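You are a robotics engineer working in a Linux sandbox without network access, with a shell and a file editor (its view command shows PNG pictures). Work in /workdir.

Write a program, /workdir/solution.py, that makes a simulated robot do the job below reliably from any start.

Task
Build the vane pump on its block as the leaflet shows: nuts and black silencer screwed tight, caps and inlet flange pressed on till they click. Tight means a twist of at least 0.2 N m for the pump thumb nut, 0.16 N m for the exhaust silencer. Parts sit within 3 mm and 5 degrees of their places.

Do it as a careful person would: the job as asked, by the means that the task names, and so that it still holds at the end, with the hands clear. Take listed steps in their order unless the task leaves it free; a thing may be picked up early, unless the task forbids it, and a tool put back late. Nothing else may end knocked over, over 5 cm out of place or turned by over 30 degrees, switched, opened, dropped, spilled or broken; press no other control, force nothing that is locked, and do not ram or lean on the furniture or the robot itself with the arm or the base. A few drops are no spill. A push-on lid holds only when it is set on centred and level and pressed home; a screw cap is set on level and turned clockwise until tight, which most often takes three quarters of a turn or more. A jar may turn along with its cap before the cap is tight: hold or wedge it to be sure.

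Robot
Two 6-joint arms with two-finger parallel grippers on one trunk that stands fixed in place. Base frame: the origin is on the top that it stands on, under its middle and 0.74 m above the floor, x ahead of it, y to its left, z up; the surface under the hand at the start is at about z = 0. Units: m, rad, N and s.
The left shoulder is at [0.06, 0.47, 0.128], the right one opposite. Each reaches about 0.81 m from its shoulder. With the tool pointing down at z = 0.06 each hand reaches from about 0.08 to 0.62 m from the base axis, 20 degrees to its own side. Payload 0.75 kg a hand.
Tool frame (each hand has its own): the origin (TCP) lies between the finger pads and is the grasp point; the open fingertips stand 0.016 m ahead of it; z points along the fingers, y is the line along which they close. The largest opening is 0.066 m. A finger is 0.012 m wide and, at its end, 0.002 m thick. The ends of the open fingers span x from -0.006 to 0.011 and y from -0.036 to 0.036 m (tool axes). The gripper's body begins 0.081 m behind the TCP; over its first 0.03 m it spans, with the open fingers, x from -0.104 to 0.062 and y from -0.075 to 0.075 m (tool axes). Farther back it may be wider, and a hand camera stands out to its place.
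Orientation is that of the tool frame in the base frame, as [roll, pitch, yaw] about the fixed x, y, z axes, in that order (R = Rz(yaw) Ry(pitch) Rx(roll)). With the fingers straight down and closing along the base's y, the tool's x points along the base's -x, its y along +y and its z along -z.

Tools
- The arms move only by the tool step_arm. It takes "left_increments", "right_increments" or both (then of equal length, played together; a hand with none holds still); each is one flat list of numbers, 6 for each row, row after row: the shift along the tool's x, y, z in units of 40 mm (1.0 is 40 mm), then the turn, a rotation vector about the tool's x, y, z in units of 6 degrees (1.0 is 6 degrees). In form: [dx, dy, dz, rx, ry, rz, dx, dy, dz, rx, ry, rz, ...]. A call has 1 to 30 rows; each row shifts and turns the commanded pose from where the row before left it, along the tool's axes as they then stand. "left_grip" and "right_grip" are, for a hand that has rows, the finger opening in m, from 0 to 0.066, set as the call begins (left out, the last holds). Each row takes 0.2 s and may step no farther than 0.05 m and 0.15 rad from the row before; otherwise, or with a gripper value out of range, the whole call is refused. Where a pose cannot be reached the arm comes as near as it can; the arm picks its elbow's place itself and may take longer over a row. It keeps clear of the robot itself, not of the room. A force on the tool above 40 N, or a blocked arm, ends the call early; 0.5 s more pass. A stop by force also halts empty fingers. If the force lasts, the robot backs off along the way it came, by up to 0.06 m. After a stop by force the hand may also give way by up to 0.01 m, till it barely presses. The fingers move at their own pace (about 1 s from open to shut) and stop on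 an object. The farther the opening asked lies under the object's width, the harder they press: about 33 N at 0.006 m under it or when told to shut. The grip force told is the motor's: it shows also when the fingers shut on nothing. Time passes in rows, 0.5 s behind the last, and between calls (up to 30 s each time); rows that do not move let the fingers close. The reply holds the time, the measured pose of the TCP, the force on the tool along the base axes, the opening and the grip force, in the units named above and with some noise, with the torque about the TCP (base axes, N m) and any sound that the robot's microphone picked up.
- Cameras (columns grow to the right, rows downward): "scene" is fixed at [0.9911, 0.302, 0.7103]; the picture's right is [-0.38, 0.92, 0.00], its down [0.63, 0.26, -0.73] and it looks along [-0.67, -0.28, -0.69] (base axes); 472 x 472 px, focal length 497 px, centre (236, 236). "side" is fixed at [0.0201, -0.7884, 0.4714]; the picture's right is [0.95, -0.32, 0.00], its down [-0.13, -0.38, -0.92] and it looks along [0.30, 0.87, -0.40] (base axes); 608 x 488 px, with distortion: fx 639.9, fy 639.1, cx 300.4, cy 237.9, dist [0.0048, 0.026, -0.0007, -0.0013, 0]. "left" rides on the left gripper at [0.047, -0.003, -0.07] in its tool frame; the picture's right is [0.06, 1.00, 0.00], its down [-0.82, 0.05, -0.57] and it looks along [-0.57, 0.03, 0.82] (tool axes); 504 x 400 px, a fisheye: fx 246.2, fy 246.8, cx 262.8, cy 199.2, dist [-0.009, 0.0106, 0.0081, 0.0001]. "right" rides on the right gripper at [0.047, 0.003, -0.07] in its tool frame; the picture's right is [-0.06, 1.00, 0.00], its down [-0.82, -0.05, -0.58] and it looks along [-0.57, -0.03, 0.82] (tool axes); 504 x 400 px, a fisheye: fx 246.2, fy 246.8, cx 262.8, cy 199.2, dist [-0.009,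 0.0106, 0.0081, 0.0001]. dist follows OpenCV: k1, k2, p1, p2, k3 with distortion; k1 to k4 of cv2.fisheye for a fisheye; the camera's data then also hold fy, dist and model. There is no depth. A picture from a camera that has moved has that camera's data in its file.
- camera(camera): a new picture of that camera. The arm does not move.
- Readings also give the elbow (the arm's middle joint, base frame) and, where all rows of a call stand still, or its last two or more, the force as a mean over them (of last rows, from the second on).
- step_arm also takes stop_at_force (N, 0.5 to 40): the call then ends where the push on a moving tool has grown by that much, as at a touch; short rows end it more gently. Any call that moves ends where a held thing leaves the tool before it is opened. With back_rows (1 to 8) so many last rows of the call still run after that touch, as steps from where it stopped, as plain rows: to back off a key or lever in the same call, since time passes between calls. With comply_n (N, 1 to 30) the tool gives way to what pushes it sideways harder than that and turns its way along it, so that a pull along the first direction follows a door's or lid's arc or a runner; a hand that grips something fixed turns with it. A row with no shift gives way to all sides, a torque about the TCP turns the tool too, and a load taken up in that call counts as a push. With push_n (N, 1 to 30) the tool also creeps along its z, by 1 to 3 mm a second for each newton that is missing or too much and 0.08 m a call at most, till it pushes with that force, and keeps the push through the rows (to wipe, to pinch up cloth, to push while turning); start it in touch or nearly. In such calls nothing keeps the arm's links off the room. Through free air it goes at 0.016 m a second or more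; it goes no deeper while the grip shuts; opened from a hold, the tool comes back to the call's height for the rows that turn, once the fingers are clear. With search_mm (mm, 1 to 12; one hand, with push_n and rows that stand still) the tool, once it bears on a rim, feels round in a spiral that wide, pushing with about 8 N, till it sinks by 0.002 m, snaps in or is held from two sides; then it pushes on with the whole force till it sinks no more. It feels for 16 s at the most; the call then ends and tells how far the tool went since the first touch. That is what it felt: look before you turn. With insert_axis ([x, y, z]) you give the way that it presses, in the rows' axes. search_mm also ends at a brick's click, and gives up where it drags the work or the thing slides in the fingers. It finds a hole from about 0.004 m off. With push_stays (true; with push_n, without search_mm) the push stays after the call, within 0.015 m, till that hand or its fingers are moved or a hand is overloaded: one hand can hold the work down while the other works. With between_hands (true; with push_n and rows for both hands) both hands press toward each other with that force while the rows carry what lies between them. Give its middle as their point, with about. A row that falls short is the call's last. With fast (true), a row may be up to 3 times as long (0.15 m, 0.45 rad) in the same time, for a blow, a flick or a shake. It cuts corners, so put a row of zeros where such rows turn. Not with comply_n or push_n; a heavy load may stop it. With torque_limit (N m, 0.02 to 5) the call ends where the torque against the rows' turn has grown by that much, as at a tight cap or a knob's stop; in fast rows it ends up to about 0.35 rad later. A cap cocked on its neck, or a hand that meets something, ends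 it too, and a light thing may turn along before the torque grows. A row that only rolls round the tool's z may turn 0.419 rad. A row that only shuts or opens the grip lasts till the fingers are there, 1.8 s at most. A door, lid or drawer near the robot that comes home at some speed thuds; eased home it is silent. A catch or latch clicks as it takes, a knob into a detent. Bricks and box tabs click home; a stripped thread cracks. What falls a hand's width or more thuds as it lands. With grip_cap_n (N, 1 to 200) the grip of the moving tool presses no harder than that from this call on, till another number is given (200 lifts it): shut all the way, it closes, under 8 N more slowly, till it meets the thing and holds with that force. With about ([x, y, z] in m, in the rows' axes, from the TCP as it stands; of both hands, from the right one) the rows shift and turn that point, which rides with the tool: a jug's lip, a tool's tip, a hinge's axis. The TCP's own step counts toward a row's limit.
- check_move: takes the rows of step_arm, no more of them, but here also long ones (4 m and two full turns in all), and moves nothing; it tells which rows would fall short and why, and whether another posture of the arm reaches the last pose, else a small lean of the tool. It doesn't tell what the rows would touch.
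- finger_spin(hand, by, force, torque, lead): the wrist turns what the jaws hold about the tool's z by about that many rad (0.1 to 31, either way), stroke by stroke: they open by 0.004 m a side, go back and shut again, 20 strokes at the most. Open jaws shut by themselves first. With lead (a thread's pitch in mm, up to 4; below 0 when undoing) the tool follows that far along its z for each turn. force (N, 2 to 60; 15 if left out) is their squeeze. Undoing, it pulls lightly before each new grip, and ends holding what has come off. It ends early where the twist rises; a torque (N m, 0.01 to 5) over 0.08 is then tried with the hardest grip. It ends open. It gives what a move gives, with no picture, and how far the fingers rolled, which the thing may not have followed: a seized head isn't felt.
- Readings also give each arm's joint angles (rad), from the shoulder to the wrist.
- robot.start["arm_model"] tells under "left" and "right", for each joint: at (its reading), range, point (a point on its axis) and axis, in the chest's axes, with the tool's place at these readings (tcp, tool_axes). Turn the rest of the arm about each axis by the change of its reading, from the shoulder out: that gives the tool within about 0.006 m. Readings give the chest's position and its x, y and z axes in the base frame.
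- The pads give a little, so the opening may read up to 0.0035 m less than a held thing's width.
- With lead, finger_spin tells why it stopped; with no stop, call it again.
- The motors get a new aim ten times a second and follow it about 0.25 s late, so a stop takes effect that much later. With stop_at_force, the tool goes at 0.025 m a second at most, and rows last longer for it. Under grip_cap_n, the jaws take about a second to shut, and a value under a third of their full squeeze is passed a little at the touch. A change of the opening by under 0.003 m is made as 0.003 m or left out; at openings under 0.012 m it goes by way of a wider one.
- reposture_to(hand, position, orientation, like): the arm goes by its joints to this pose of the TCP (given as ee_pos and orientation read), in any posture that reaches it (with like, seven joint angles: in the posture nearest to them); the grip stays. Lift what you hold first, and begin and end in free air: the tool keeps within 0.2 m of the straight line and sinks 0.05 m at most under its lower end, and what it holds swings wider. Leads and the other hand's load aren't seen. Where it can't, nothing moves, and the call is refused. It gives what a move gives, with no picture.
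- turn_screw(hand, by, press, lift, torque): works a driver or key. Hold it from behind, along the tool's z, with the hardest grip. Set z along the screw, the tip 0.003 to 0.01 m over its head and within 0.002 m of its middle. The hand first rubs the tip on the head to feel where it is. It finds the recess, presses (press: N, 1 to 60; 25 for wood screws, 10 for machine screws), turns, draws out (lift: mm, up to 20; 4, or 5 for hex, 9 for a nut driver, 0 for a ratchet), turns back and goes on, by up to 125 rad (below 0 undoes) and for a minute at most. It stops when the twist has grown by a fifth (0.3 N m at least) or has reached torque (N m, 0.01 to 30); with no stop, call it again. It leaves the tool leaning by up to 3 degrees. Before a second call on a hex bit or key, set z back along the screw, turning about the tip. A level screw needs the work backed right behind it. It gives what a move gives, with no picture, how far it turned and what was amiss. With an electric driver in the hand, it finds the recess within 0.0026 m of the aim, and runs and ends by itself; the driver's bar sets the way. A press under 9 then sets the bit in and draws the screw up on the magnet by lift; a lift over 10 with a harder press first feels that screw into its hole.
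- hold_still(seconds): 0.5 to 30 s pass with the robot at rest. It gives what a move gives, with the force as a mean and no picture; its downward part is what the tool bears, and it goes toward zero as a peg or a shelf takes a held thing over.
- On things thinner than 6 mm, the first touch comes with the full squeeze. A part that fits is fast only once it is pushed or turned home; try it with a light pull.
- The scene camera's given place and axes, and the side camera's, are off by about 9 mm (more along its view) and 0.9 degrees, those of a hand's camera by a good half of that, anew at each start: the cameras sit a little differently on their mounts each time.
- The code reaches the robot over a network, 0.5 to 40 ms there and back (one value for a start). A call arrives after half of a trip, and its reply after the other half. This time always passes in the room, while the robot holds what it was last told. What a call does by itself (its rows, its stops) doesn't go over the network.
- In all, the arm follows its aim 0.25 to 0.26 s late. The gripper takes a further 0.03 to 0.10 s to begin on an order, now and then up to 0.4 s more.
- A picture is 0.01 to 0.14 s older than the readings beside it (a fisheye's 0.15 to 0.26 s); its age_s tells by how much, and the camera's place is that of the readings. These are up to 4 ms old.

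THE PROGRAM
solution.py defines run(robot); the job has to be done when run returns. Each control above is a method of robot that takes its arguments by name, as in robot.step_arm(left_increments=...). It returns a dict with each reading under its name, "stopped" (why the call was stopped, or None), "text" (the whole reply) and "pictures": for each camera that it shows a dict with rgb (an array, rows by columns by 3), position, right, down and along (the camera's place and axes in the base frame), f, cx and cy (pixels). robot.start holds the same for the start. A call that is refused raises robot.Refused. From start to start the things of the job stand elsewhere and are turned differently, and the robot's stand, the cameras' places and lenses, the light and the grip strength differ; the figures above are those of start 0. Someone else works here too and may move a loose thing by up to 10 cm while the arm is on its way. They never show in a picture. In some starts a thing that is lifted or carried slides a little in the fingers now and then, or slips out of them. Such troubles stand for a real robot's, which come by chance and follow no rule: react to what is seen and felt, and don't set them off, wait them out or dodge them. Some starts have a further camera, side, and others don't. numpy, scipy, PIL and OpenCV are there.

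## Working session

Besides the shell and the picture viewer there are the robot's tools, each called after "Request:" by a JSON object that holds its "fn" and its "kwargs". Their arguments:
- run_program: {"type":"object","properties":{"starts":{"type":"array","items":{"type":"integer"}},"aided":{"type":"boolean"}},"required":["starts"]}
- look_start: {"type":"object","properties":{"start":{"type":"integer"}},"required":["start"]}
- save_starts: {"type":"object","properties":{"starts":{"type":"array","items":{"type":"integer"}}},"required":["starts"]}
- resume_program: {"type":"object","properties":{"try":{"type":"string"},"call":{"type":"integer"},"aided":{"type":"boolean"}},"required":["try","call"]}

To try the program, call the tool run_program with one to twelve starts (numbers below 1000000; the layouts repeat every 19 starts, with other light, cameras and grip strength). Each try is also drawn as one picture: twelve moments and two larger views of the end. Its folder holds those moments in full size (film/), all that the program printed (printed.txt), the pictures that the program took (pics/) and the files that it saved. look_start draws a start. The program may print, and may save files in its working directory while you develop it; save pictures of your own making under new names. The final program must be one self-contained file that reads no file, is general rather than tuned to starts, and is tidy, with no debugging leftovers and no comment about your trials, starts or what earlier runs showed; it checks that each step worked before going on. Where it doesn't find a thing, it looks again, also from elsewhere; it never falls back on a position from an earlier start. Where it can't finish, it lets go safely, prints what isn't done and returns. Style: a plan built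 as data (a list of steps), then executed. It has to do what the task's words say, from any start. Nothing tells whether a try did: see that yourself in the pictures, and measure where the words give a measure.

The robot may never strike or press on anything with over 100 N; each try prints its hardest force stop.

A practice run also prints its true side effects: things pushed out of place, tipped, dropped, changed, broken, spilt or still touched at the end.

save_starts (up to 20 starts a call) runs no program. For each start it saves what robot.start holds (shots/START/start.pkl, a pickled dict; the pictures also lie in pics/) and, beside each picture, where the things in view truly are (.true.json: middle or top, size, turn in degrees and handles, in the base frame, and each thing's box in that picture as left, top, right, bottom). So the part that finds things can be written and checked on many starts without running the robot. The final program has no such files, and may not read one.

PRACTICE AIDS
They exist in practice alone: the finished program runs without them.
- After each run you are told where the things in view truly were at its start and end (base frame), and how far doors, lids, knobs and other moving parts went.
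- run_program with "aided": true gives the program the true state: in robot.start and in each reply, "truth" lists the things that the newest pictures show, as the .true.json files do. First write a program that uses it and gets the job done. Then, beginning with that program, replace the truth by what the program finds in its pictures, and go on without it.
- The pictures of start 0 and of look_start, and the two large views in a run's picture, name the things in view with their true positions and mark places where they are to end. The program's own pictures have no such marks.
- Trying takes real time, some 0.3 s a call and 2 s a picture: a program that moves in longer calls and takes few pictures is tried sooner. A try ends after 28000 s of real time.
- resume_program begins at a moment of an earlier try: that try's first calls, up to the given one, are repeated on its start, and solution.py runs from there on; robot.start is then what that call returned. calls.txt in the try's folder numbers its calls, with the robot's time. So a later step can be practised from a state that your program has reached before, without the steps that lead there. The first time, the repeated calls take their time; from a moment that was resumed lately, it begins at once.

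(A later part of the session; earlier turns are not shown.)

```bash
cd /workdir && cat src/c_parts.py src/d_arm.py
```

```text
# ---------------------------------------------------------------- the pump (sizes in mm)

PAD_X, PAD_TOP, STUD_TOP, SHAFT_TOP = 29.2, 34.0, 113.3, 119.3
STUD_Y, SHAFT_Y, BORE_Y = 42.0, 6.0, 9.5
PORT_X, PORT_Y, PORT_FOOT = -43.0, 51.1, 32.6
RACK_X, RACK_FOOT, RACK_TOP = -120.9, 4.0, 10.6

BLOCK_SHAPE = [
    Prism(rounded(70.5, 100.7, step=2.5), 0, 5.9, "t"),
    Prism(rounded(65, 73.75, 4, step=2.5), 5.9, 26.2, "t"),
    Prism(rounded(63.6, 72.8, 4, step=2.5), 5.9, 6.9, "b"),
    Prism(rounded(28.75, 54.9, [20.6, 20.6, 7.2, 7.2], (PAD_X, 0), step=2), 26.2, PAD_TOP, "t"),
    Prism(rounded(14.15, 70, 0, (RACK_X, 0), step=2.5), 0, RACK_TOP, "t"),
    Prism(flatted(6, 4, (PAD_X, SHAFT_Y)), PAD_TOP, 116.5, "bs"),
    Prism(flatted(4.0, 2.7, (PAD_X, SHAFT_Y)), 116.5, SHAFT_TOP, "t"),
    *[prism for y in (STUD_Y, -STUD_Y) for prism in (
        Prism(circle(2.9, (PAD_X, y)), PAD_TOP, 103.5, "s"),
        Prism(circle(2.15, (PAD_X, y)), 103.5, STUD_TOP, "ts"))],
    *[prism for y, radius, top in ((PORT_Y, 6.0, 42.8), (0, 3.5, 42.8), (-PORT_Y, 3.7, 38.6)) for prism in (
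        Prism(circle(12, (PORT_X, y)), 26.2, PORT_FOOT, "t"),
        Prism(circle(radius, (PORT_X, y)), PORT_FOOT, top))]]


def plate_shape(height, bore, bore_y):
    holes = [circle(3.85, (0, STUD_Y)), circle(3.85, (0, -STUD_Y)), circle(bore, (0, bore_y))]
    return [Prism(rounded(28, 54, [20.4, 20.4, 6.4, 6.4]), 0, height), *[Prism(hole, 0, height, "th") for hole in holes]]


def rotor_shape(height):
    slots = [rounded(8, 2.38, 0, (x, 0), step=1) for x in (15.65, -15.65)]
    holes = [flatted(6.45, 4.35), *[slot[np.abs(slot[:, 0]) < 18.1 * MM] for slot in slots]]
    return [Prism(circle(18.5), 0, height), *[Prism(hole, 0, height, "th") for hole in holes]]


def vane_shape(height):
    return [Prism(rounded(6.5, 2, step=1), 0, height)]


class Kind:
    """A kind of thing; its frame lies in the middle of its foot. Of a part: `period` is the turn after
    which it looks the same (0 if round), `width` what the fingers close on, `grip` how high up they hold
    it, `tint` the least and most of its redness, blueness and lightness against the table, `rests` the
    ways it can lie (turns about x and y in degrees, the likeliest first), `sides` the yaws of the hand on
    it, `aside` how far the pads stand off its axis."""

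    def __init__(self, name, shape, period=0, width=0, grip=0, tint=None, rests=(), sides=(0,), aside=0):
        self.name, self.shape, self.solid = name, shape, Solid(shape)
        self.period, self.width, self.grip, self.tint = period, width * MM, grip * MM, tint
        self.sides, self.aside, self.height = sides, aside * MM, self.solid.high[2]
        self.rests = [self.rest(turn_x(x * DEG) @ turn_y(y * DEG)) for x, y in rests]

    def rest(self, R):
        centred = R @ shift(z=-self.height / 2)
        return shift(z=-apply(centred, self.solid.points)[:, 2].min()) @ centred


GREY = ((-0.07, -0.1, -1.0), (0.07, 0.08, 0.6))
BLACK = ((-0.1, -0.1, -2.0), (0.1, 0.1, -0.3))
BRASS = ((0.0, -1.3, -1.2), (0.26, -0.1, 0.5))
BLUE = ((-0.5, 0.08, -0.8), (-0.04, 0.6, 0.3))
ORANGE = ((0.17, -1.1, -0.9), (0.6, -0.15, 0.3))
BROWN = ((0.1, -1.1, -1.5), (0.7, -0.08, 0.2))
RED = ((0.2, -0.14, -1.2), (1.2, 0.14, 0.2))
FLAT, ROLLING, ANYHOW = [(0, 0)], [(0, 0), (0, 90)], [(0, 0), (0, 90), (0, 180)]
FALLEN = [(90, 0), (0, 90), (0, 0)]

TALL_ROTOR = Kind("tall rotor", rotor_shape(30), np.pi, 37, 14, GREY, ROLLING, range(0, 180, 15))
SHORT_ROTOR = Kind("short rotor", rotor_shape(20), np.pi, 37, 10, GREY, ROLLING, range(0, 180, 15))
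TALL_STATOR = Kind("tall stator", plate_shape(30, 22.3, BORE_Y), 2 * np.pi, 56, 16, GREY, FLAT, (90, 270))
SHORT_STATOR = Kind("short stator", plate_shape(20, 22.3, BORE_Y), 2 * np.pi, 56, 11, GREY, FLAT, (90, 270))
DIVIDING_PLATE = Kind("dividing plate", plate_shape(10, 7, SHAFT_Y), 2 * np.pi, 56, 7.5, BRASS, FLAT, (90, 270))
END_PLATE = Kind("end plate", plate_shape(12, 7, SHAFT_Y), 2 * np.pi, 56, 8, BLUE, FLAT, (90, 270))
BROWN_VANE = Kind("brown vane", vane_shape(29), np.pi, 4, 26, BROWN, FALLEN, aside=1.5)
BLACK_VANE = Kind("black vane", vane_shape(19), np.pi, 4, 16, BLACK, FALLEN, aside=1.5)
NUT = Kind("pump thumb nut", [Prism(circle(12.7), 9, 18), Prism(circle(7), 0, 9, "bs"),
                              Prism(circle(3), 0, 18, "th")], 0, 26, 14, BRASS, ANYHOW)
SILENCER = Kind("exhaust silencer", [Prism(circle(15.8), 8.5, 37.5), Prism(circle(10.5), 0, 8.5, "bs"),
                                     Prism(circle(12.4), 37.5, 40, "t")], 0, 32, 24, BLACK,
                [(0, 90), (0, 0), (0, 180)])
SHAFT_CAP = Kind("shaft cap", [Prism(circle(10.4), 0, 17)], 0, 22, 10, ORANGE, ANYHOW)
BALLAST_CAP = Kind("ballast cap", [Prism(circle(9.4), 0, 18)], 0, 20, 11, RED, ANYHOW)
FLANGE = Kind("inlet flange", [Prism(circle(14.8), 28, 30), Prism(circle(10.2), 0, 28, "bs"),
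                               Prism(circle(7), 0, 30, "th")], 0, 30, 28, GREY, [(0, 0), (0, 80.5), (0, 180)])
SCATTERED = [TALL_STATOR, SHORT_STATOR, DIVIDING_PLATE, END_PLATE, TALL_ROTOR, SHORT_ROTOR, SILENCER, FLANGE,
             NUT, NUT, SHAFT_CAP, BALLAST_CAP]
RACKED = [(BROWN_VANE, 54), (BROWN_VANE, 18), (BLACK_VANE, -18), (BLACK_VANE, -54)]


# ---------------------------------------------------------------- what else is in the way (mm)

def box(x, y, z):
    return np.array([(a, b, c) for a in x for b in y for c in z], float)


BLOCK = Kind("block", BLOCK_SHAPE)
LEAFLET = Kind("leaflet", [
    Wire((0, -213, 0), (0, 213, 0), 60), Wire((133, -213, 241), (133, 213, 241), 60),
    *[Wire((0, y, 0), (147, y, 266), 48) for y in (213, -213)],
    Lump(np.r_[box((1, 200), (-212, 212), (0,)), box((148, 155), (-212, 212), (266,))])])
TRUNK = Kind("trunk", [Prism(circle(51, step=4), 0, 65), Prism(circle(38, step=4), 65, 135),
                       Lump(np.r_[box((-25, 25), (-25, 25), (135,)), box((-150, 0), (-25, 25), (400,))])])
ARM_FOOT = Kind("arm's foot", [Prism(circle(104, step=6), 0, 25), Prism(circle(80, step=6), 25, 200)])


# ---------------------------------------------------------------- the hand (tool frame, mm)

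DOWN = turn_y(np.pi)
FULL_GAP = 0.066
MOUNTS = {"left": pose((0.047, -0.003, -0.0692), (-0.4900, -0.4622, 1.4605)),
          "right": pose((0.0475, 0.003, -0.0705), (-0.4688, -0.4988, 1.5755))}
FINGER_EDGES = [((7.2, 0, 16), (-0.6, 0, 16), 8), ((-2.2, 0.2, 14), (-23.3, 6.1, -44), 48),
                ((8.6, 2.8, 14), (13.8, 14.3, -12), 24), ((13.8, 14.3, -12), (17.35, 22.3, -30), 24)]
FINGER_CORNERS = [
    np.r_[box((-1.6, 8.2), (0, 2), (16,)), box((-11.6, 13.8), (2.8, 14.3), (-12,)),
          box((-20.5, 19), (5.3, 25), (-37,)), box((-26.5, 19), (7, 27), (-52,)), box((-24, 19), (7.5, 27), (-60,))],
    np.r_[box((19,), (6, 25), (-38,)), box((26.5,), (6, 25.5), (-46.5,)), box((28,), (7, 26.5), (-53,)),
          box((-18, 24), (7.5, 27), (-59,)), box((-18, 20), (8, 27), (-80,))]]
BODY = [Lump(corners) for corners in (
    box((-35, 30), (-80, 80), (-120, -74)), box((-111, -30), (-33, 33), (-140, -76)),
    box((20, 66), (-16, 16), (-90, -57)), box((-40, 40), (-40, 40), (-230, -115)))]


def finger_edges(gap):
    apart = np.array([0, gap / MM / 2, 0])
    return [Wire((a + apart) * (1, side, 1), (b + apart) * (1, side, 1), count)
            for a, b, count in FINGER_EDGES for side in (1, -1)]


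@lru_cache(None)
def fingers(gap_mm):
    return [Lump((corners + (0, gap_mm / 2, 0)) * (1, side, 1)) for corners in FINGER_CORNERS for side in (1, -1)]


@lru_cache(None)
def hand(gap_mm):
    return Solid(fingers(gap_mm) + BODY)


# ---------------------------------------------------------------- the arms

SHOULDER = np.array([0.06, 0.47, 0.128])
UPPER_ARM, ELBOW_OFFSET, FOREARM, HAND = 0.3, 0.05955, 0.3, 0.1998
LOWEST = np.array([-2.2, -1.7, 0.45, -2.0, 0.25, -3.0])
HIGHEST = np.array([2.9, 1.15, 2.95, 2.0, 2.15, 3.0])


def about_z(angle):
    c, s = np.cos(angle), np.sin(angle)
    return np.array([[c, -s, 0], [s, c, 0], [0, 0, 1]])


def about_y(angle):
    c, s = np.cos(angle), np.sin(angle)
    return np.array([[c, 0, s], [0, 1, 0], [-s, 0, c]])


def adjoint(T):
    """The matrix that takes twists in the frame T to the frame that T is given in."""
    x, y, z = T[:3, 3]
    out = np.zeros((6, 6))
    out[:3, :3] = out[3:, 3:] = T[:3, :3]
    out[:3, 3:] = np.array([[0, -z, y], [z, 0, -x], [-y, x, 0]]) @ T[:3, :3]
    return out


class Chain:
    """The six joints of one arm, as drawn."""

    def __init__(self, side):
        self.sign = -1 if side == "left" else 1
        self.shoulder = SHOULDER * [1, -self.sign, 1]

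    def links(self, q):
        """The tool's pose, and a point on each joint's axis with that axis."""
        s = self.sign
        waist = about_z(s * q[0])
        upper = waist @ about_y(q[1])
        fore = upper @ about_y(q[2])
        rolled = fore @ about_z(s * q[3])
        T = np.eye(4)
        T[:3, :3] = rolled @ about_y(q[4]) @ about_z(s * q[5])
        elbow = self.shoulder + upper @ [ELBOW_OFFSET, 0, UPPER_ARM]
        wrist = elbow + fore[:, 2] * FOREARM
        T[:3, 3] = wrist + T[:3, 2] * HAND
        points = np.array([self.shoulder, self.shoulder, elbow, wrist, wrist, wrist])
        return T, points, np.array([(0, 0, s), waist[:, 1], waist[:, 1], s * fore[:, 2], rolled[:, 1], s * T[:3, 2]])

    def tool(self, q):
        return self.links(q)[0]

    def screws(self, q):
        """The twist of each joint about the base's origin, as columns."""
        _, points, axes = self.links(q)
        return np.c_[np.cross(points, axes), axes].T

    def joints(self, T):
        """The joint angles for a pose of the tool (stretched out if it lies too far)."""
        wrist = T[:3, 3] - T[:3, 2] * HAND - self.shoulder
        azimuth, radius = np.arctan2(wrist[1], wrist[0]), np.hypot(wrist[0], wrist[1])
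        upper, slant = np.hypot(ELBOW_OFFSET, UPPER_ARM), np.arctan2(ELBOW_OFFSET, UPPER_ARM)
        bend = np.arccos(np.clip((wrist @ wrist - upper ** 2 - FOREARM ** 2) / (2 * upper * FOREARM), -1, 1))
        lean = np.arctan2(radius, wrist[2]) - np.arctan2(FOREARM * np.sin(bend), upper + FOREARM * np.cos(bend))
        M = (about_z(azimuth) @ about_y(lean + bend)).T @ T[:3, :3]
        return np.array([self.sign * azimuth, lean - slant, bend + slant, self.sign * np.arctan2(M[1, 2], M[0, 2]),
                         np.arccos(np.clip(M[2, 2], -1, 1)), self.sign * np.arctan2(M[2, 1], -M[2, 0])])

    @staticmethod
    def levers(q):
        """How far the wrist stands out from the shoulder and from the elbow."""
        fore = FOREARM * np.sin(q[1] + q[2])
        return np.array([UPPER_ARM * np.sin(q[1]) + ELBOW_OFFSET * np.cos(q[1]) + fore, fore])


class Arm:
    """One arm. Joint angles are those that the motors read; poses are true ones, by way of
    `errors`: six joint offsets, two link flexes, the base's twist and the fingers' twist."""
    ERROR_SPREAD = np.r_[[0.015] * 3, [0.05] * 3, [0.015] * 2, [0.002] * 3, [0.004] * 3, [0.0003] * 3, [0.003] * 3]
    PLAY = np.array([0.0007, 0.0008, 0.001, 0.0015, 0.0015, 0.002])

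    def __init__(self, robot, side):
        self.robot, self.side, self.chain = robot, side, Chain(side)
        self.errors = np.zeros(20)
        self.mount = MOUNTS[side]
        self.read(robot.start)
        self.aim = self.q
        self.drive = np.zeros(6)
        self.sag = np.zeros(6)

    def read(self, reply):
        T = np.eye(4)
        T[:3, :3] = Rotation.from_euler("xyz", reply[self.side + "_orientation"]).as_matrix()
        T[:3, 3] = reply[self.side + "_ee_pos"]
        self.q = self.chain.joints(T)
        self.gap, self.squeeze = reply[self.side + "_finger_gap"], reply[self.side + "_finger_force"]
        self.force = np.array(reply[self.side + "_ft_force"])
        self.reply = reply
        return reply

    # Between readings and true poses

    def offsets(self, q):
        return self.errors[:6] + np.r_[0, self.errors[6:8] * self.chain.levers(q), 0, 0, 0]

    def frames(self):
        return pose(self.errors[8:11], self.errors[11:14]), pose(self.errors[14:17], self.errors[17:20])

    def tool(self, q=None):
        q = self.q if q is None else q
        base, tips = self.frames()
        return base @ self.chain.tool(q + self.offsets(q)) @ tips

    def joints(self, T):
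        base, tips = self.frames()
        true = self.chain.joints(inv(base) @ T @ inv(tips))
        return true - self.offsets(true - self.offsets(true))

    def reaches(self, T):
        q = self.joints(T)
        return (q > LOWEST).all() and (q < HIGHEST).all()

    def error_rates(self, q):
        """How each of the errors moves the hand, as twists about the base's origin."""
        screws = self.chain.screws(q + self.offsets(q))
        return np.c_[screws, screws[:, 1:3] * self.chain.levers(q), np.eye(6), adjoint(self.tool(q))]

    # Moving against the joints' friction

    def friction(self, q):
        return np.array([3.0, 6 + 32 * self.chain.levers(q)[0], 9.5, 3.5, 4.5, 3.5]) * 0.001

    def command(self, q, drive):
        """The aim that holds the joints at q, each one about to slip the way of its drive (-1 to 1)."""
        weight = np.array([0, 63 * self.chain.levers(q)[0] - 6, 7, -1, 0.5, 0]) * 0.001
        return q - weight - self.sag + drive * self.friction(q)

    def rows(self, aims, stride):
        rows, q, T = [], self.aim, self.chain.tool(self.aim)
        for aim in aims:
            step = twist(inv(T) @ self.chain.tool(aim))
            count = int(max(norm(step[:3]) / stride, norm(step[3:]) / 0.13, np.abs(aim - q).max() / 0.13)) + 1
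            for share in np.arange(1, count + 1) / count:
                between = q + (aim - q) * share
                T, before = self.chain.tool(between), T
                rows.append((twist(inv(before) @ T) / np.r_[[0.04] * 3, [6 * DEG] * 3], between))
            q = aim
        return rows

    def send(self, aims, grip=None, stride=0.042, **options):
        """Step through these aims. Tells whether the arm went all the way."""
        rows = self.rows(aims, stride)
        if grip is not None:
            options[self.side + "_grip"] = float(np.clip(grip, 0, FULL_GAP))
        for first in range(0, len(rows), 30):
            batch = rows[first:first + 30]
            options[self.side + "_increments"] = [float(x) for row, _ in batch for x in row]
            if self.read(self.robot.step_arm(**options))["stopped"]:
                self.aim, self.drive = self.q, np.zeros(6)
                return False
            self.aim = batch[-1][1]
        return True

    def follow(self, path, relax=True, **options):
        """Move along these joint angles, taking up the friction before each joint turns back."""
        aims, q, drive = [], self.q, self.drive
        for goal in path:
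            turned = np.clip(drive + (goal - q) / 0.002, -1, 1)
            if np.abs(turned - drive).max() > 0.5:
                aims.append(self.command(q, turned))
            aims.append(self.command(goal, turned))
            went, q, drive = goal - q, goal, turned
        if relax:
            aims += [aims[-1]] * 3 + [self.command(q, 0)]
        start = self.q
        if not self.send(aims, **options):
            return False
        self.drive = np.zeros(6) if relax else drive
        self.sag += 0.3 * np.clip(self.q - q, -0.01, 0.01) * (np.abs(q - start) > 0.01)
        return True

    def line(self, T, step=0.012):
        """Joint angles along the straight way from the tool's pose to T."""
        start = self.tool()
        way = twist(inv(start) @ T)
        count = int(max(norm(way[:3]) / step, norm(way[3:]) / 0.1)) + 1
        return [self.joints(start @ pose(way[:3] * share, way[3:] * share)) for share in np.arange(1, count + 1) / count]

    def grip(self, gap, **options):
        self.send([self.aim] * 4, grip=gap, **options)

    def shut(self):
        self.send([self.aim] * 8, grip=0.0)

    def relax(self):
        """Stop pushing on whatever the tool touches."""
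        self.send([self.command(self.q, 0)])
        self.drive = np.zeros(6)

    def restart(self):
        """Give the arm a known aim again, in free air."""
        self.aim, self.drive = self.command(self.q, 0), np.zeros(6)
        T = self.chain.tool(self.aim)
        self.read(self.robot.reposture_to(hand=self.side, position=T[:3, 3].tolist(),
                                          orientation=Rotation.from_matrix(T[:3, :3]).as_euler("xyz").tolist()))

    def picture(self):
        return self.robot.camera(camera=self.side)["pictures"][self.side]

    def view(self, picture, q=None):
        tool = self.tool(q)
        view = View(picture, tool @ self.mount)
        view.screens = bodies(fingers(round(self.gap / MM)), tool)
        return view

    def find_mount(self, pictures):
        """Where the camera sits on the hand, from the fingers' edges in pictures with this opening."""
        views, shape = [View(p, MOUNTS[self.side]) for p in pictures], finger_edges(self.gap)
        spread = [0.005] * 3 + [0.006] * 3
        starts = [np.eye(4)] + [pose(sign * 0.006 * axis) for axis in np.eye(3) for sign in (1, -1)]
        fit = max((fit_shape(views, shape, np.eye(4), spread, (20, 12, 6, 3, 2), start) for start in starts),
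                  key=lambda fit: fit.support)
        self.mount = inv(fit.T) @ MOUNTS[self.side]
        return fit.score


class Calibration:
    """The block's place and the arms' errors, solved from pictures of the block."""

    def __init__(self, arms, block):
        self.arms, self.block = arms, block
        self.covariance = None

    def solve(self, sightings, rounds=4):
        prior = np.r_[Arm.ERROR_SPREAD, Arm.ERROR_SPREAD, 0.1, 0.1, 0.5] ** -2.0
        floor = np.diag(np.r_[[0.2 * MM] * 3, [0.08 * DEG] * 3] ** 2)
        for _ in range(rounds):
            information = np.diag(prior)
            pull = -prior * np.r_[self.arms[0].errors, self.arms[1].errors, 0, 0, 0]
            to_block = adjoint(inv(self.block))
            for arm, q, view, fit in sightings:
                miss = twist(inv(self.block) @ arm.tool(q) @ arm.mount @ inv(view.T) @ fit.T)
                own = to_block @ arm.error_rates(q)
                weight = np.linalg.inv(2 * fit.covariance + floor + (own[:, :6] * Arm.PLAY ** 2) @ own[:, :6].T)
                weight /= 1 + miss @ weight @ miss / 12
                rates = np.zeros((6, 43))
                rates[:, 20 * self.arms.index(arm):][:, :20] = own
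                rates[[0, 1, 5], [40, 41, 42]] = -1
                information += rates.T @ weight @ rates
                pull -= rates.T @ weight @ miss
            self.covariance = np.linalg.inv(information)
            step = self.covariance @ pull
            for index, arm in enumerate(self.arms):
                arm.errors = arm.errors + step[20 * index:][:20]
            self.block = self.block @ shift(*step[40:42]) @ turn_z(step[42])

    def doubt(self, arm, q):
        """The covariance of the block's pose as this arm's camera should see it from these joint angles."""
        own = adjoint(inv(self.block)) @ arm.error_rates(q)
        rates = np.zeros((6, 43))
        rates[:, 20 * self.arms.index(arm):][:, :20] = own
        rates[[0, 1, 5], [40, 41, 42]] = -1
        return (2 * rates @ self.covariance @ rates.T + 2 * (own[:, :6] * Arm.PLAY ** 2) @ own[:, :6].T
                + np.diag(np.r_[[0.5 * MM] * 3, [0.1 * DEG] * 3] ** 2))
```

```bash
cd /workdir && cat src/e_find.py src/f_bench.py src/g_route.py
```

```text
# ---------------------------------------------------------------- finding things on the table

SIGHT = 0.6


class Chart:
    """A view drawn to scale onto level planes, in a square round a centre, for matching outlines."""
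    LEVEL = 0.006

    def __init__(self, view, centre, size, cell):
        self.view, self.cell, self.spectra = view, cell, {}
        self.count = fft.next_fast_len(int(size / cell))
        steps = (np.arange(self.count) - self.count // 2) * cell
        self.grid = np.stack(np.meshgrid(centre[0] + steps, centre[1] + steps, indexing="ij"), -1)

    def spectrum(self, level):
        """The transform of the edges on one level: their clearness, turned by twice their angle."""
        if level not in self.spectra:
            points = np.dstack([self.grid, np.full(self.grid.shape[:2], level * self.LEVEL)])
            coarse = points[::4, ::4].reshape(-1, 3)
            seen = self.view.sees(coarse) & (norm(coarse - self.view.T[:3, 3]) < SIGHT)
            seen = cv2.resize(seen.reshape(len(points[::4]), -1).astype(np.float32), points.shape[:2]) > 0.9
            image = np.log(np.maximum(self.view.sample(self.view.project(points)), 0) + 30)
            slope = (cv2.Sobel(image, -1, 0, 1) + 1j * cv2.Sobel(image, -1, 1, 0)) / 8
            field = (slope ** 2).mean(-1) / ((np.abs(slope) ** 2).mean(-1) + Edges.FAINT ** 2) * seen
            self.spectra[level] = fft.fft2(gaussian_filter(field, 0.7).astype(np.complex64))
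        return self.spectra[level]

    def matches(self, shape, rest, period, keep):
        """The best poses of a shape that rests like this and may be turned any way."""
        points, tangents, _, _, seen = visible_edges(shape, apply(inv(rest), (0, 0, 5.0)))
        points, tangents = apply(rest, points[seen]), tangents[seen] @ rest[:3, :3].T
        places, ways = points[:, 0] + 1j * points[:, 1], -(tangents[:, 0] + 1j * tangents[:, 1]) ** 2
        levels = np.round(points[:, 2] / self.LEVEL).astype(int)
        main = [level for level in set(levels) if np.abs(ways[levels == level]).sum() > 0.08 * np.abs(ways).sum()]
        turns = int(period * np.abs(places).max() / (2.2 * self.cell)) + 1
        yaws, scores = np.arange(turns) * period / turns, []
        for yaw in yaws:
            total = 0
            for level in main:
                at = places[levels == level] * np.exp(1j * yaw) / self.cell
                stencil = np.zeros((self.count, self.count), np.complex64)
                np.add.at(stencil, (np.round(at.real).astype(int), np.round(at.imag).astype(int)),
                          ways[levels == level] * np.exp(2j * yaw))
                total = total + self.spectrum(level) * fft.fft2(stencil).conj()
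            scores.append(fft.ifft2(total).real / np.abs(ways).sum())
        best, turn = np.max(scores, 0), np.argmax(scores, 0)
        peaks = np.argwhere((best == maximum_filter(best, 9)) & (best > 0.15))
        peaks = sorted(map(tuple, peaks), key=lambda at: -best[at])[:keep]
        return [(best[at], shift(*self.grid[at]) @ turn_z(yaws[turn[at]]) @ rest) for at in peaks]


def table_spread(T, along, up, tilt, turn):
    """The covariance, in a thing's own axes, of such doubts about its place on the table."""
    to_own = adjoint(inv(T) @ shift(*T[:2, 3]))
    return to_own @ np.diag(np.array([along, along, up, tilt, tilt, turn]) ** 2) @ to_own.T


def best_fit(view, shape, guess, covariance, tries, reaches=(12, 6, 3, 2)):
    """The best of several fits that begin round about the guess."""
    starts = np.random.default_rng(0).multivariate_normal(np.zeros(6), covariance, tries) * 0.6
    starts[0] = 0
    return max((fit_shape([view], shape, guess, covariance, reaches, guess @ pose(w[:3], w[3:])) for w in starts),
               key=lambda fit: fit.support)


class Thing:
    """Something of a kind that stands at T."""

    def __init__(self, kind, T):
        self.kind, self.T = kind, T

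    def middle(self):
        return apply(self.T, self.kind.solid.middle)


def tint_fits(view, kind, T):
    """Whether the picture has the kind's colour where such a thing would stand."""
    points = apply(T, kind.solid.points)
    points = points[view.sees(points, 0)]
    if len(points) < 3:
        return False
    mask = np.zeros(view.rgb.shape[:2], np.uint8)
    cv2.fillConvexPoly(mask, cv2.convexHull(view.project(points).round().astype(np.int32)), 1)
    inner = cv2.erode(mask, np.ones((3, 3), np.uint8))
    around = cv2.dilate(mask, np.ones((21, 21), np.uint8)) > cv2.dilate(mask, np.ones((7, 7), np.uint8))
    own, table = (np.percentile(view.image[where], share, 0) + 10
                  for where, share in (((inner if inner.any() else mask) > 0, 50), (around, 60)))
    red, green, blue = np.log(own / table)
    tint = np.array([red - green, blue - green, (red + green + blue) / 3])
    return (tint > kind.tint[0]).all() and (tint < kind.tint[1]).all()


class Bench:
    """What is known of the table: fixtures, loose parts, and parts that are built in."""

    def __init__(self, block):
        self.block = Thing(BLOCK, block)
        self.fixtures = [self.block, Thing(TRUNK, np.eye(4)),
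                         *[Thing(ARM_FOOT, shift(SHOULDER[0], side * SHOULDER[1])) for side in (1, -1)]]
        self.loose = [Thing(kind, block @ shift(RACK_X * MM, y * MM, RACK_FOOT * MM)) for kind, y in RACKED]
        self.built = []

    def things(self, but=None):
        return [thing for thing in self.fixtures + self.loose + self.built if thing is not but]

    def room(self, solid, T, but=None):
        """The least gap between a solid at T and the things on the table."""
        back = inv(T)
        return min(solid.apart(thing.kind.solid, back @ thing.T) for thing in self.things(but))

    def screened(self, view, kind, T, but=None):
        """The view, knowing of the things that may hide something of this kind at T."""
        view, eye = copy.copy(view), view.T[:3, 3]
        way = apply(T, kind.solid.middle) - eye
        for thing in self.things(but):
            share = np.clip((thing.middle() - eye) @ way / (way @ way), 0, 1)
            if norm(eye + share * way - thing.middle()) < thing.kind.solid.radius + share * kind.solid.radius:
                view.screens = view.screens + bodies(thing.kind.shape, thing.T)
        return view

    def showing(self, views, kind, T, but=None):
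        """The views, nearest first, in which most of such a thing would show."""
        near = sorted((view for view in views if norm(view.T[:3, 3] - T[:3, 3]) < SIGHT),
                      key=lambda view: norm(view.T[:3, 3] - T[:3, 3]))
        screened = (self.screened(view, kind, T, but) for view in near)
        return [view for view in screened if Edges(view, kind.shape, T, 1).share > 0.6]

    def judge(self, views, kind, T, but=None):
        """How well the views bear out a thing of this kind near T: its height, colour and edges."""
        views = self.showing(views, kind, T, but)[:8]
        if not views:
            return Fit(T)
        free = fit_shape(views, kind.shape, T, table_spread(T, 0.01, 0.01, 0.005, 0.06), (8, 5, 3, 2)).T
        if abs(free[2, 3] - T[2, 3]) > 0.005 or np.mean([tint_fits(view, kind, free) for view in views[:4]]) < 0.5:
            return Fit(T)
        fits = [fit_shape([view], kind.shape, free, table_spread(free, 0.0012, 0.0006, 0.005, 0.01), (2, 2))
                for view in views[:5]]
        rested = fit_shape(views, kind.shape, T, table_spread(T, 0.01, 0.0005, 0.005, 0.06), (3, 2), free).T
        return Fit(rested, np.mean([fit.score for fit in fits]), sum(fit.support for fit in fits))

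    def candidates(self, view, kind, rest):
        """Places in a view that look like a part lying this way, clear of what is known."""
        if view.chart is None:
            foot = view.on_level(view.centre - (0, 0.3 * view.focal[1]), 0)
            view.chart = Chart(view, view.T[:3, 3] + np.clip(foot - view.T[:3, 3], -0.2, 0.2),
                               np.clip(2 * view.T[2, 3], 0.3, 0.7), np.clip(view.T[2, 3] / 150, 0.001, 0.0022))
        upright = abs(rest[2, 2]) > 0.9
        turns = [0, 90, 180, 270] if not upright else [0, 180] if kind.period > np.pi else [0]
        places = [T for _, T in view.chart.matches(kind.shape, rest, kind.period if upright else 2 * np.pi, 25)
                  if self.room(kind.solid, T) > -0.008 and self.showing([view], kind, T)]
        for place in places[:4]:
            seen = self.screened(view, kind, place)
            for T in (place @ inv(rest) @ turn_z(turn * DEG) @ rest for turn in turns):
                fit = fit_shape([seen], kind.shape, T, table_spread(T, 0.005, 0.001, 0.005, 0.15), (7, 4, 2))
                if fit.score > 0.4 and tint_fits(seen, kind, fit.T):
                    yield fit.T

    def search(self, views, kind, rests):
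        """Find a further part of this kind, lying in one of these ways, and add it to the loose ones."""
        best = Fit(None, 0.5)
        for rest, view in ((rest, view) for rest in rests for view in views):
            fits = [self.judge(views, kind, T) for T in self.candidates(view, kind, rest)]
            best = max([best, *fits], key=lambda fit: fit.score)
            if best.score > 0.68:
                break
        if best.T is not None:
            self.loose.append(Thing(kind, best.T))
            self.loose[-1].score=best.score #DEV
            return self.loose[-1]

    def find_leaflet(self, views):
        """Fit the leaflet's stand, which faces the robot from behind the block."""
        views = sorted(views, key=lambda view: -view.sees(apply(self.block.T @ shift(0.2), LEAFLET.solid.points)).sum())
        guesses = [self.block.T @ shift(0.21, y) for y in np.arange(-0.2, 0.21, 0.025)]
        fits = [fit_shape(views[:5], LEAFLET.shape, T, table_spread(T, 0.03, 0.001, 0.003, 0.08), (20, 12, 6, 3))
                for T in guesses]
        best = max(fits, key=lambda fit: fit.support)
        self.fixtures.append(Thing(LEAFLET, best.T))
        return best.score


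# ---------------------------------------------------------------- choosing grips and ways

CRUISE = 0.19
PAD = shift(0.0033, 0, 0.011)
Grasp = namedtuple("Grasp", "cost tool gap")
Leg = namedtuple("Leg", "arm take give target")


def lean(yaw, pitch=0):
    """The tool pointing down, turned by yaw and then tipped towards its camera (degrees)."""
    return turn_z(yaw * DEG) @ turn_y(-pitch * DEG) @ DOWN


def slant(tool):
    return np.arccos(np.clip(-tool[2, 2], -1, 1))


def raised(T, by):
    return shift(z=by) @ T


def at_height(T, z):
    return raised(T, z - T[2, 3])


def openings(kind):
    return [min(max(kind.width + spare, 0.013), FULL_GAP) for spare in (0.013, 0.008)]


@lru_cache(None)
def holds(kind):
    """The poses of the tool, in a part's frame, in which the fingers can hold it."""
    found = []
    tips = FINGER_CORNERS[0][:4] * MM
    for yaw in kind.sides:
        for pitch in np.r_[-4, 4, np.arange(-165, 166, 7.5)]:
            G = shift(z=kind.grip) @ lean(yaw, pitch) @ inv(PAD) @ shift(-kind.aside)
            G = raised(G, max(2.5 * MM - apply(G, tips)[:, 2].min(), 0))
            if hand(round(openings(kind)[1] / MM)).apart(kind.solid, inv(G)) > 0:
                found.append(G)
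    return found


def strain(arm, tool):
    """What a pose costs for slant, stretch and nearness to the joints' ends (inf if out of reach)."""
    q = arm.joints(tool)
    if (q < LOWEST).any() or (q > HIGHEST).any():
        return np.inf
    return (0.4 * (slant(tool) / (35 * DEG)) ** 2 + 3 * max(1 - q[2], 0) ** 2 + 0.1 * q[3] ** 2
            + 0.01 * q[5] ** 2 + 2 * max(abs(q[5]) - 2.5, 0) ** 2 + 3 * max(q[4] - 1.9, 0, 0.5 - q[4]) ** 2)


def in_reach(arm, tool):
    """The pose, tipped outward as little as is needed to reach it with a bent elbow."""
    outward = unit((tool[:3, 3] - arm.chain.shoulder) * [1, 1, 0])
    for angle in np.arange(0, 45, 2.5) * DEG:
        tipped = pose(tool[:3, 3], np.cross(outward, (0, 0, angle))) @ shift(*-tool[:3, 3]) @ tool
        if arm.joints(tipped)[2] > 0.7:
            return tipped
    return tool


def column(arm, T, top):
    """Joint angles straight up from T to the height of `top`."""
    heights = np.linspace(T[2, 3], top[2, 3], int((top[2, 3] - T[2, 3]) / 0.03) + 2)[1:]
    return [arm.joints(in_reach(arm, at_height(T, z))) for z in heights] if top[2, 3] > T[2, 3] else []


class Router:
    """Chooses the arm, the grip and, where one grip won't do, stops on the table on a part's way."""
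    LEG = 1.0

    def __init__(self, bench, arms):
        self.bench, self.arms = bench, arms

    def room(self, arm, tool, gap, but=None):
        """The least gap between the hand and anything else."""
        solid = hand(round(gap / MM))
        return min(self.bench.room(solid, tool, but), 2 * apply(tool, solid.points)[:, 2].min())

    def grasp(self, arm, kind, tool, but):
        """The cost of coming straight down to this pose, and the opening to do it with."""
        above = [raised(tool, 0.02), in_reach(arm, raised(tool, 0.05)), in_reach(arm, at_height(tool, CRUISE))]
        if not all(arm.reaches(T) for T in above) or not arm.reaches(raised(tool, 0.025)):
            return Grasp(np.inf, tool, 0)
        best = Grasp(np.inf, tool, 0)
        for extra, gap in zip((0, 0.15), openings(kind)):
            room = self.room(arm, tool, gap, but)
            if room > MM:
                room = min(room, *(self.room(arm, T, gap, but) for T in above))
            if room > MM and extra + (2.5 * MM / room) ** 2 < best.cost:
                best = Grasp(extra + (2.5 * MM / room) ** 2, tool, gap)
            if best.cost < 0.3:
                break
        return best

    def options(self, kind, T, but=None, steepest=58):
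        """For each arm and hold, the best grasp of a part at T."""
        spins = [turn_z(a) for a in np.arange(0, 6.28, kind.period or 15 * DEG)]
        found = {}
        for index, G in enumerate(holds(kind)):
            tools = [tool for tool in (T @ spin @ G for spin in spins)
                     if abs(tool[2, 1]) < 0.1 and slant(tool) < steepest * DEG]
            for arm in self.arms:
                best = Grasp(6.0, None, 0)
                for cost, tool in sorted(((strain(arm, tool), tool) for tool in tools), key=lambda pair: pair[0]):
                    if cost + 0.05 > best.cost:
                        break
                    grasp = self.grasp(arm, kind, tool, but)
                    best = min(best, grasp._replace(cost=cost + grasp.cost), key=lambda grasp: grasp.cost)
                if best.tool is not None:
                    found[arm, index] = best
        return found

    def stops(self, part):
        """Poses for a part on free spots of the table, the handiest for both arms first."""
        kind, spots = part.kind, []
        probe = Solid([Prism(circle(kind.solid.radius / MM + 25, step=6), 0, 60)])
        grid = [(x, y) for x in np.arange(0.12, 0.5, 0.02) for y in np.arange(-0.4, 0.41, 0.02)]
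        for spot in sorted(grid, key=lambda spot: np.hypot(spot[0] - SHOULDER[0], abs(spot[1]) + SHOULDER[1])):
            if (len(spots) < 8 and all(norm(np.subtract(spot, other)) > 0.09 for other in spots)
                    and self.bench.room(probe, shift(*spot), part) > 0):
                spots.append(spot)
        rests = [kind.rest(np.eye(4))] + [rest for rest in kind.rests
                                          if abs(rest[2, 2]) < 0.9 and part.T[2, 2] < 0.9]
        return [shift(*spot) @ turn_z(yaw) @ rest for spot in spots for rest in rests
                for yaw in np.arange(0, (kind.period or 0.1) if rest[2, 2] > 0.9 else 6.28, 45 * DEG)]

    def leg(self, taking, giving, target):
        """The cheapest leg that joins these options, with its cost."""
        shared = [(self.LEG + taking[key].cost + giving[key].cost, Leg(key[0], taking[key], giving[key], target))
                  for key in taking if key in giving]
        return min(shared, key=lambda pair: pair[0], default=(np.inf, None))

    def route(self, part, target, steepest):
        """The legs that take a part to the target, to be held there at no more than this slant."""
        kind = part.kind
        start, goal = self.options(kind, part.T, part), self.options(kind, target, part, steepest)
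        if not start or not goal:
            return None
        cost, last = self.leg(start, goal, target)
        best = (cost, [last] if last else None)
        if cost < 2 * self.LEG + 1:
            return best[1]
        stops = [(T, self.options(kind, T, part)) for T in self.stops(part)]
        reached = [(0.0, [], start)]
        for _ in range(3):
            further = []
            for T, options in stops:
                ways = [(so_far, legs, *self.leg(taking, options, T)) for so_far, legs, taking in reached]
                so_far, legs, cost, leg = min(ways, key=lambda way: way[0] + way[2], default=(np.inf, 0, 0, 0))
                if so_far + cost + self.LEG < best[0]:
                    further.append((so_far + cost, legs + [leg], options))
                    rest, last = self.leg(options, goal, target)
                    if so_far + cost + rest < best[0]:
                        best = (so_far + cost + rest, legs + [leg, last])
            reached = further
        return best[1]

    def aside(self, part):
        """A neighbour that keeps the fingers from a part, and a leg that takes it elsewhere."""
        for other in sorted(self.bench.loose, key=lambda other: norm(other.middle() - part.middle()))[1:4]:
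            self.bench.loose.remove(other)
            freed = self.options(part.kind, part.T, part)
            self.bench.loose.append(other)
            taking = self.options(other.kind, other.T, other) if freed else {}
            legs = [self.leg(taking, self.options(other.kind, T, other), T)
                    for T in (self.stops(other) if taking else []) if norm(T[:3, 3] - part.T[:3, 3]) > 0.09]
            cost, leg = min(legs, key=lambda pair: pair[0], default=(np.inf, None))
            if leg:
                return other, leg
        return None, None
```

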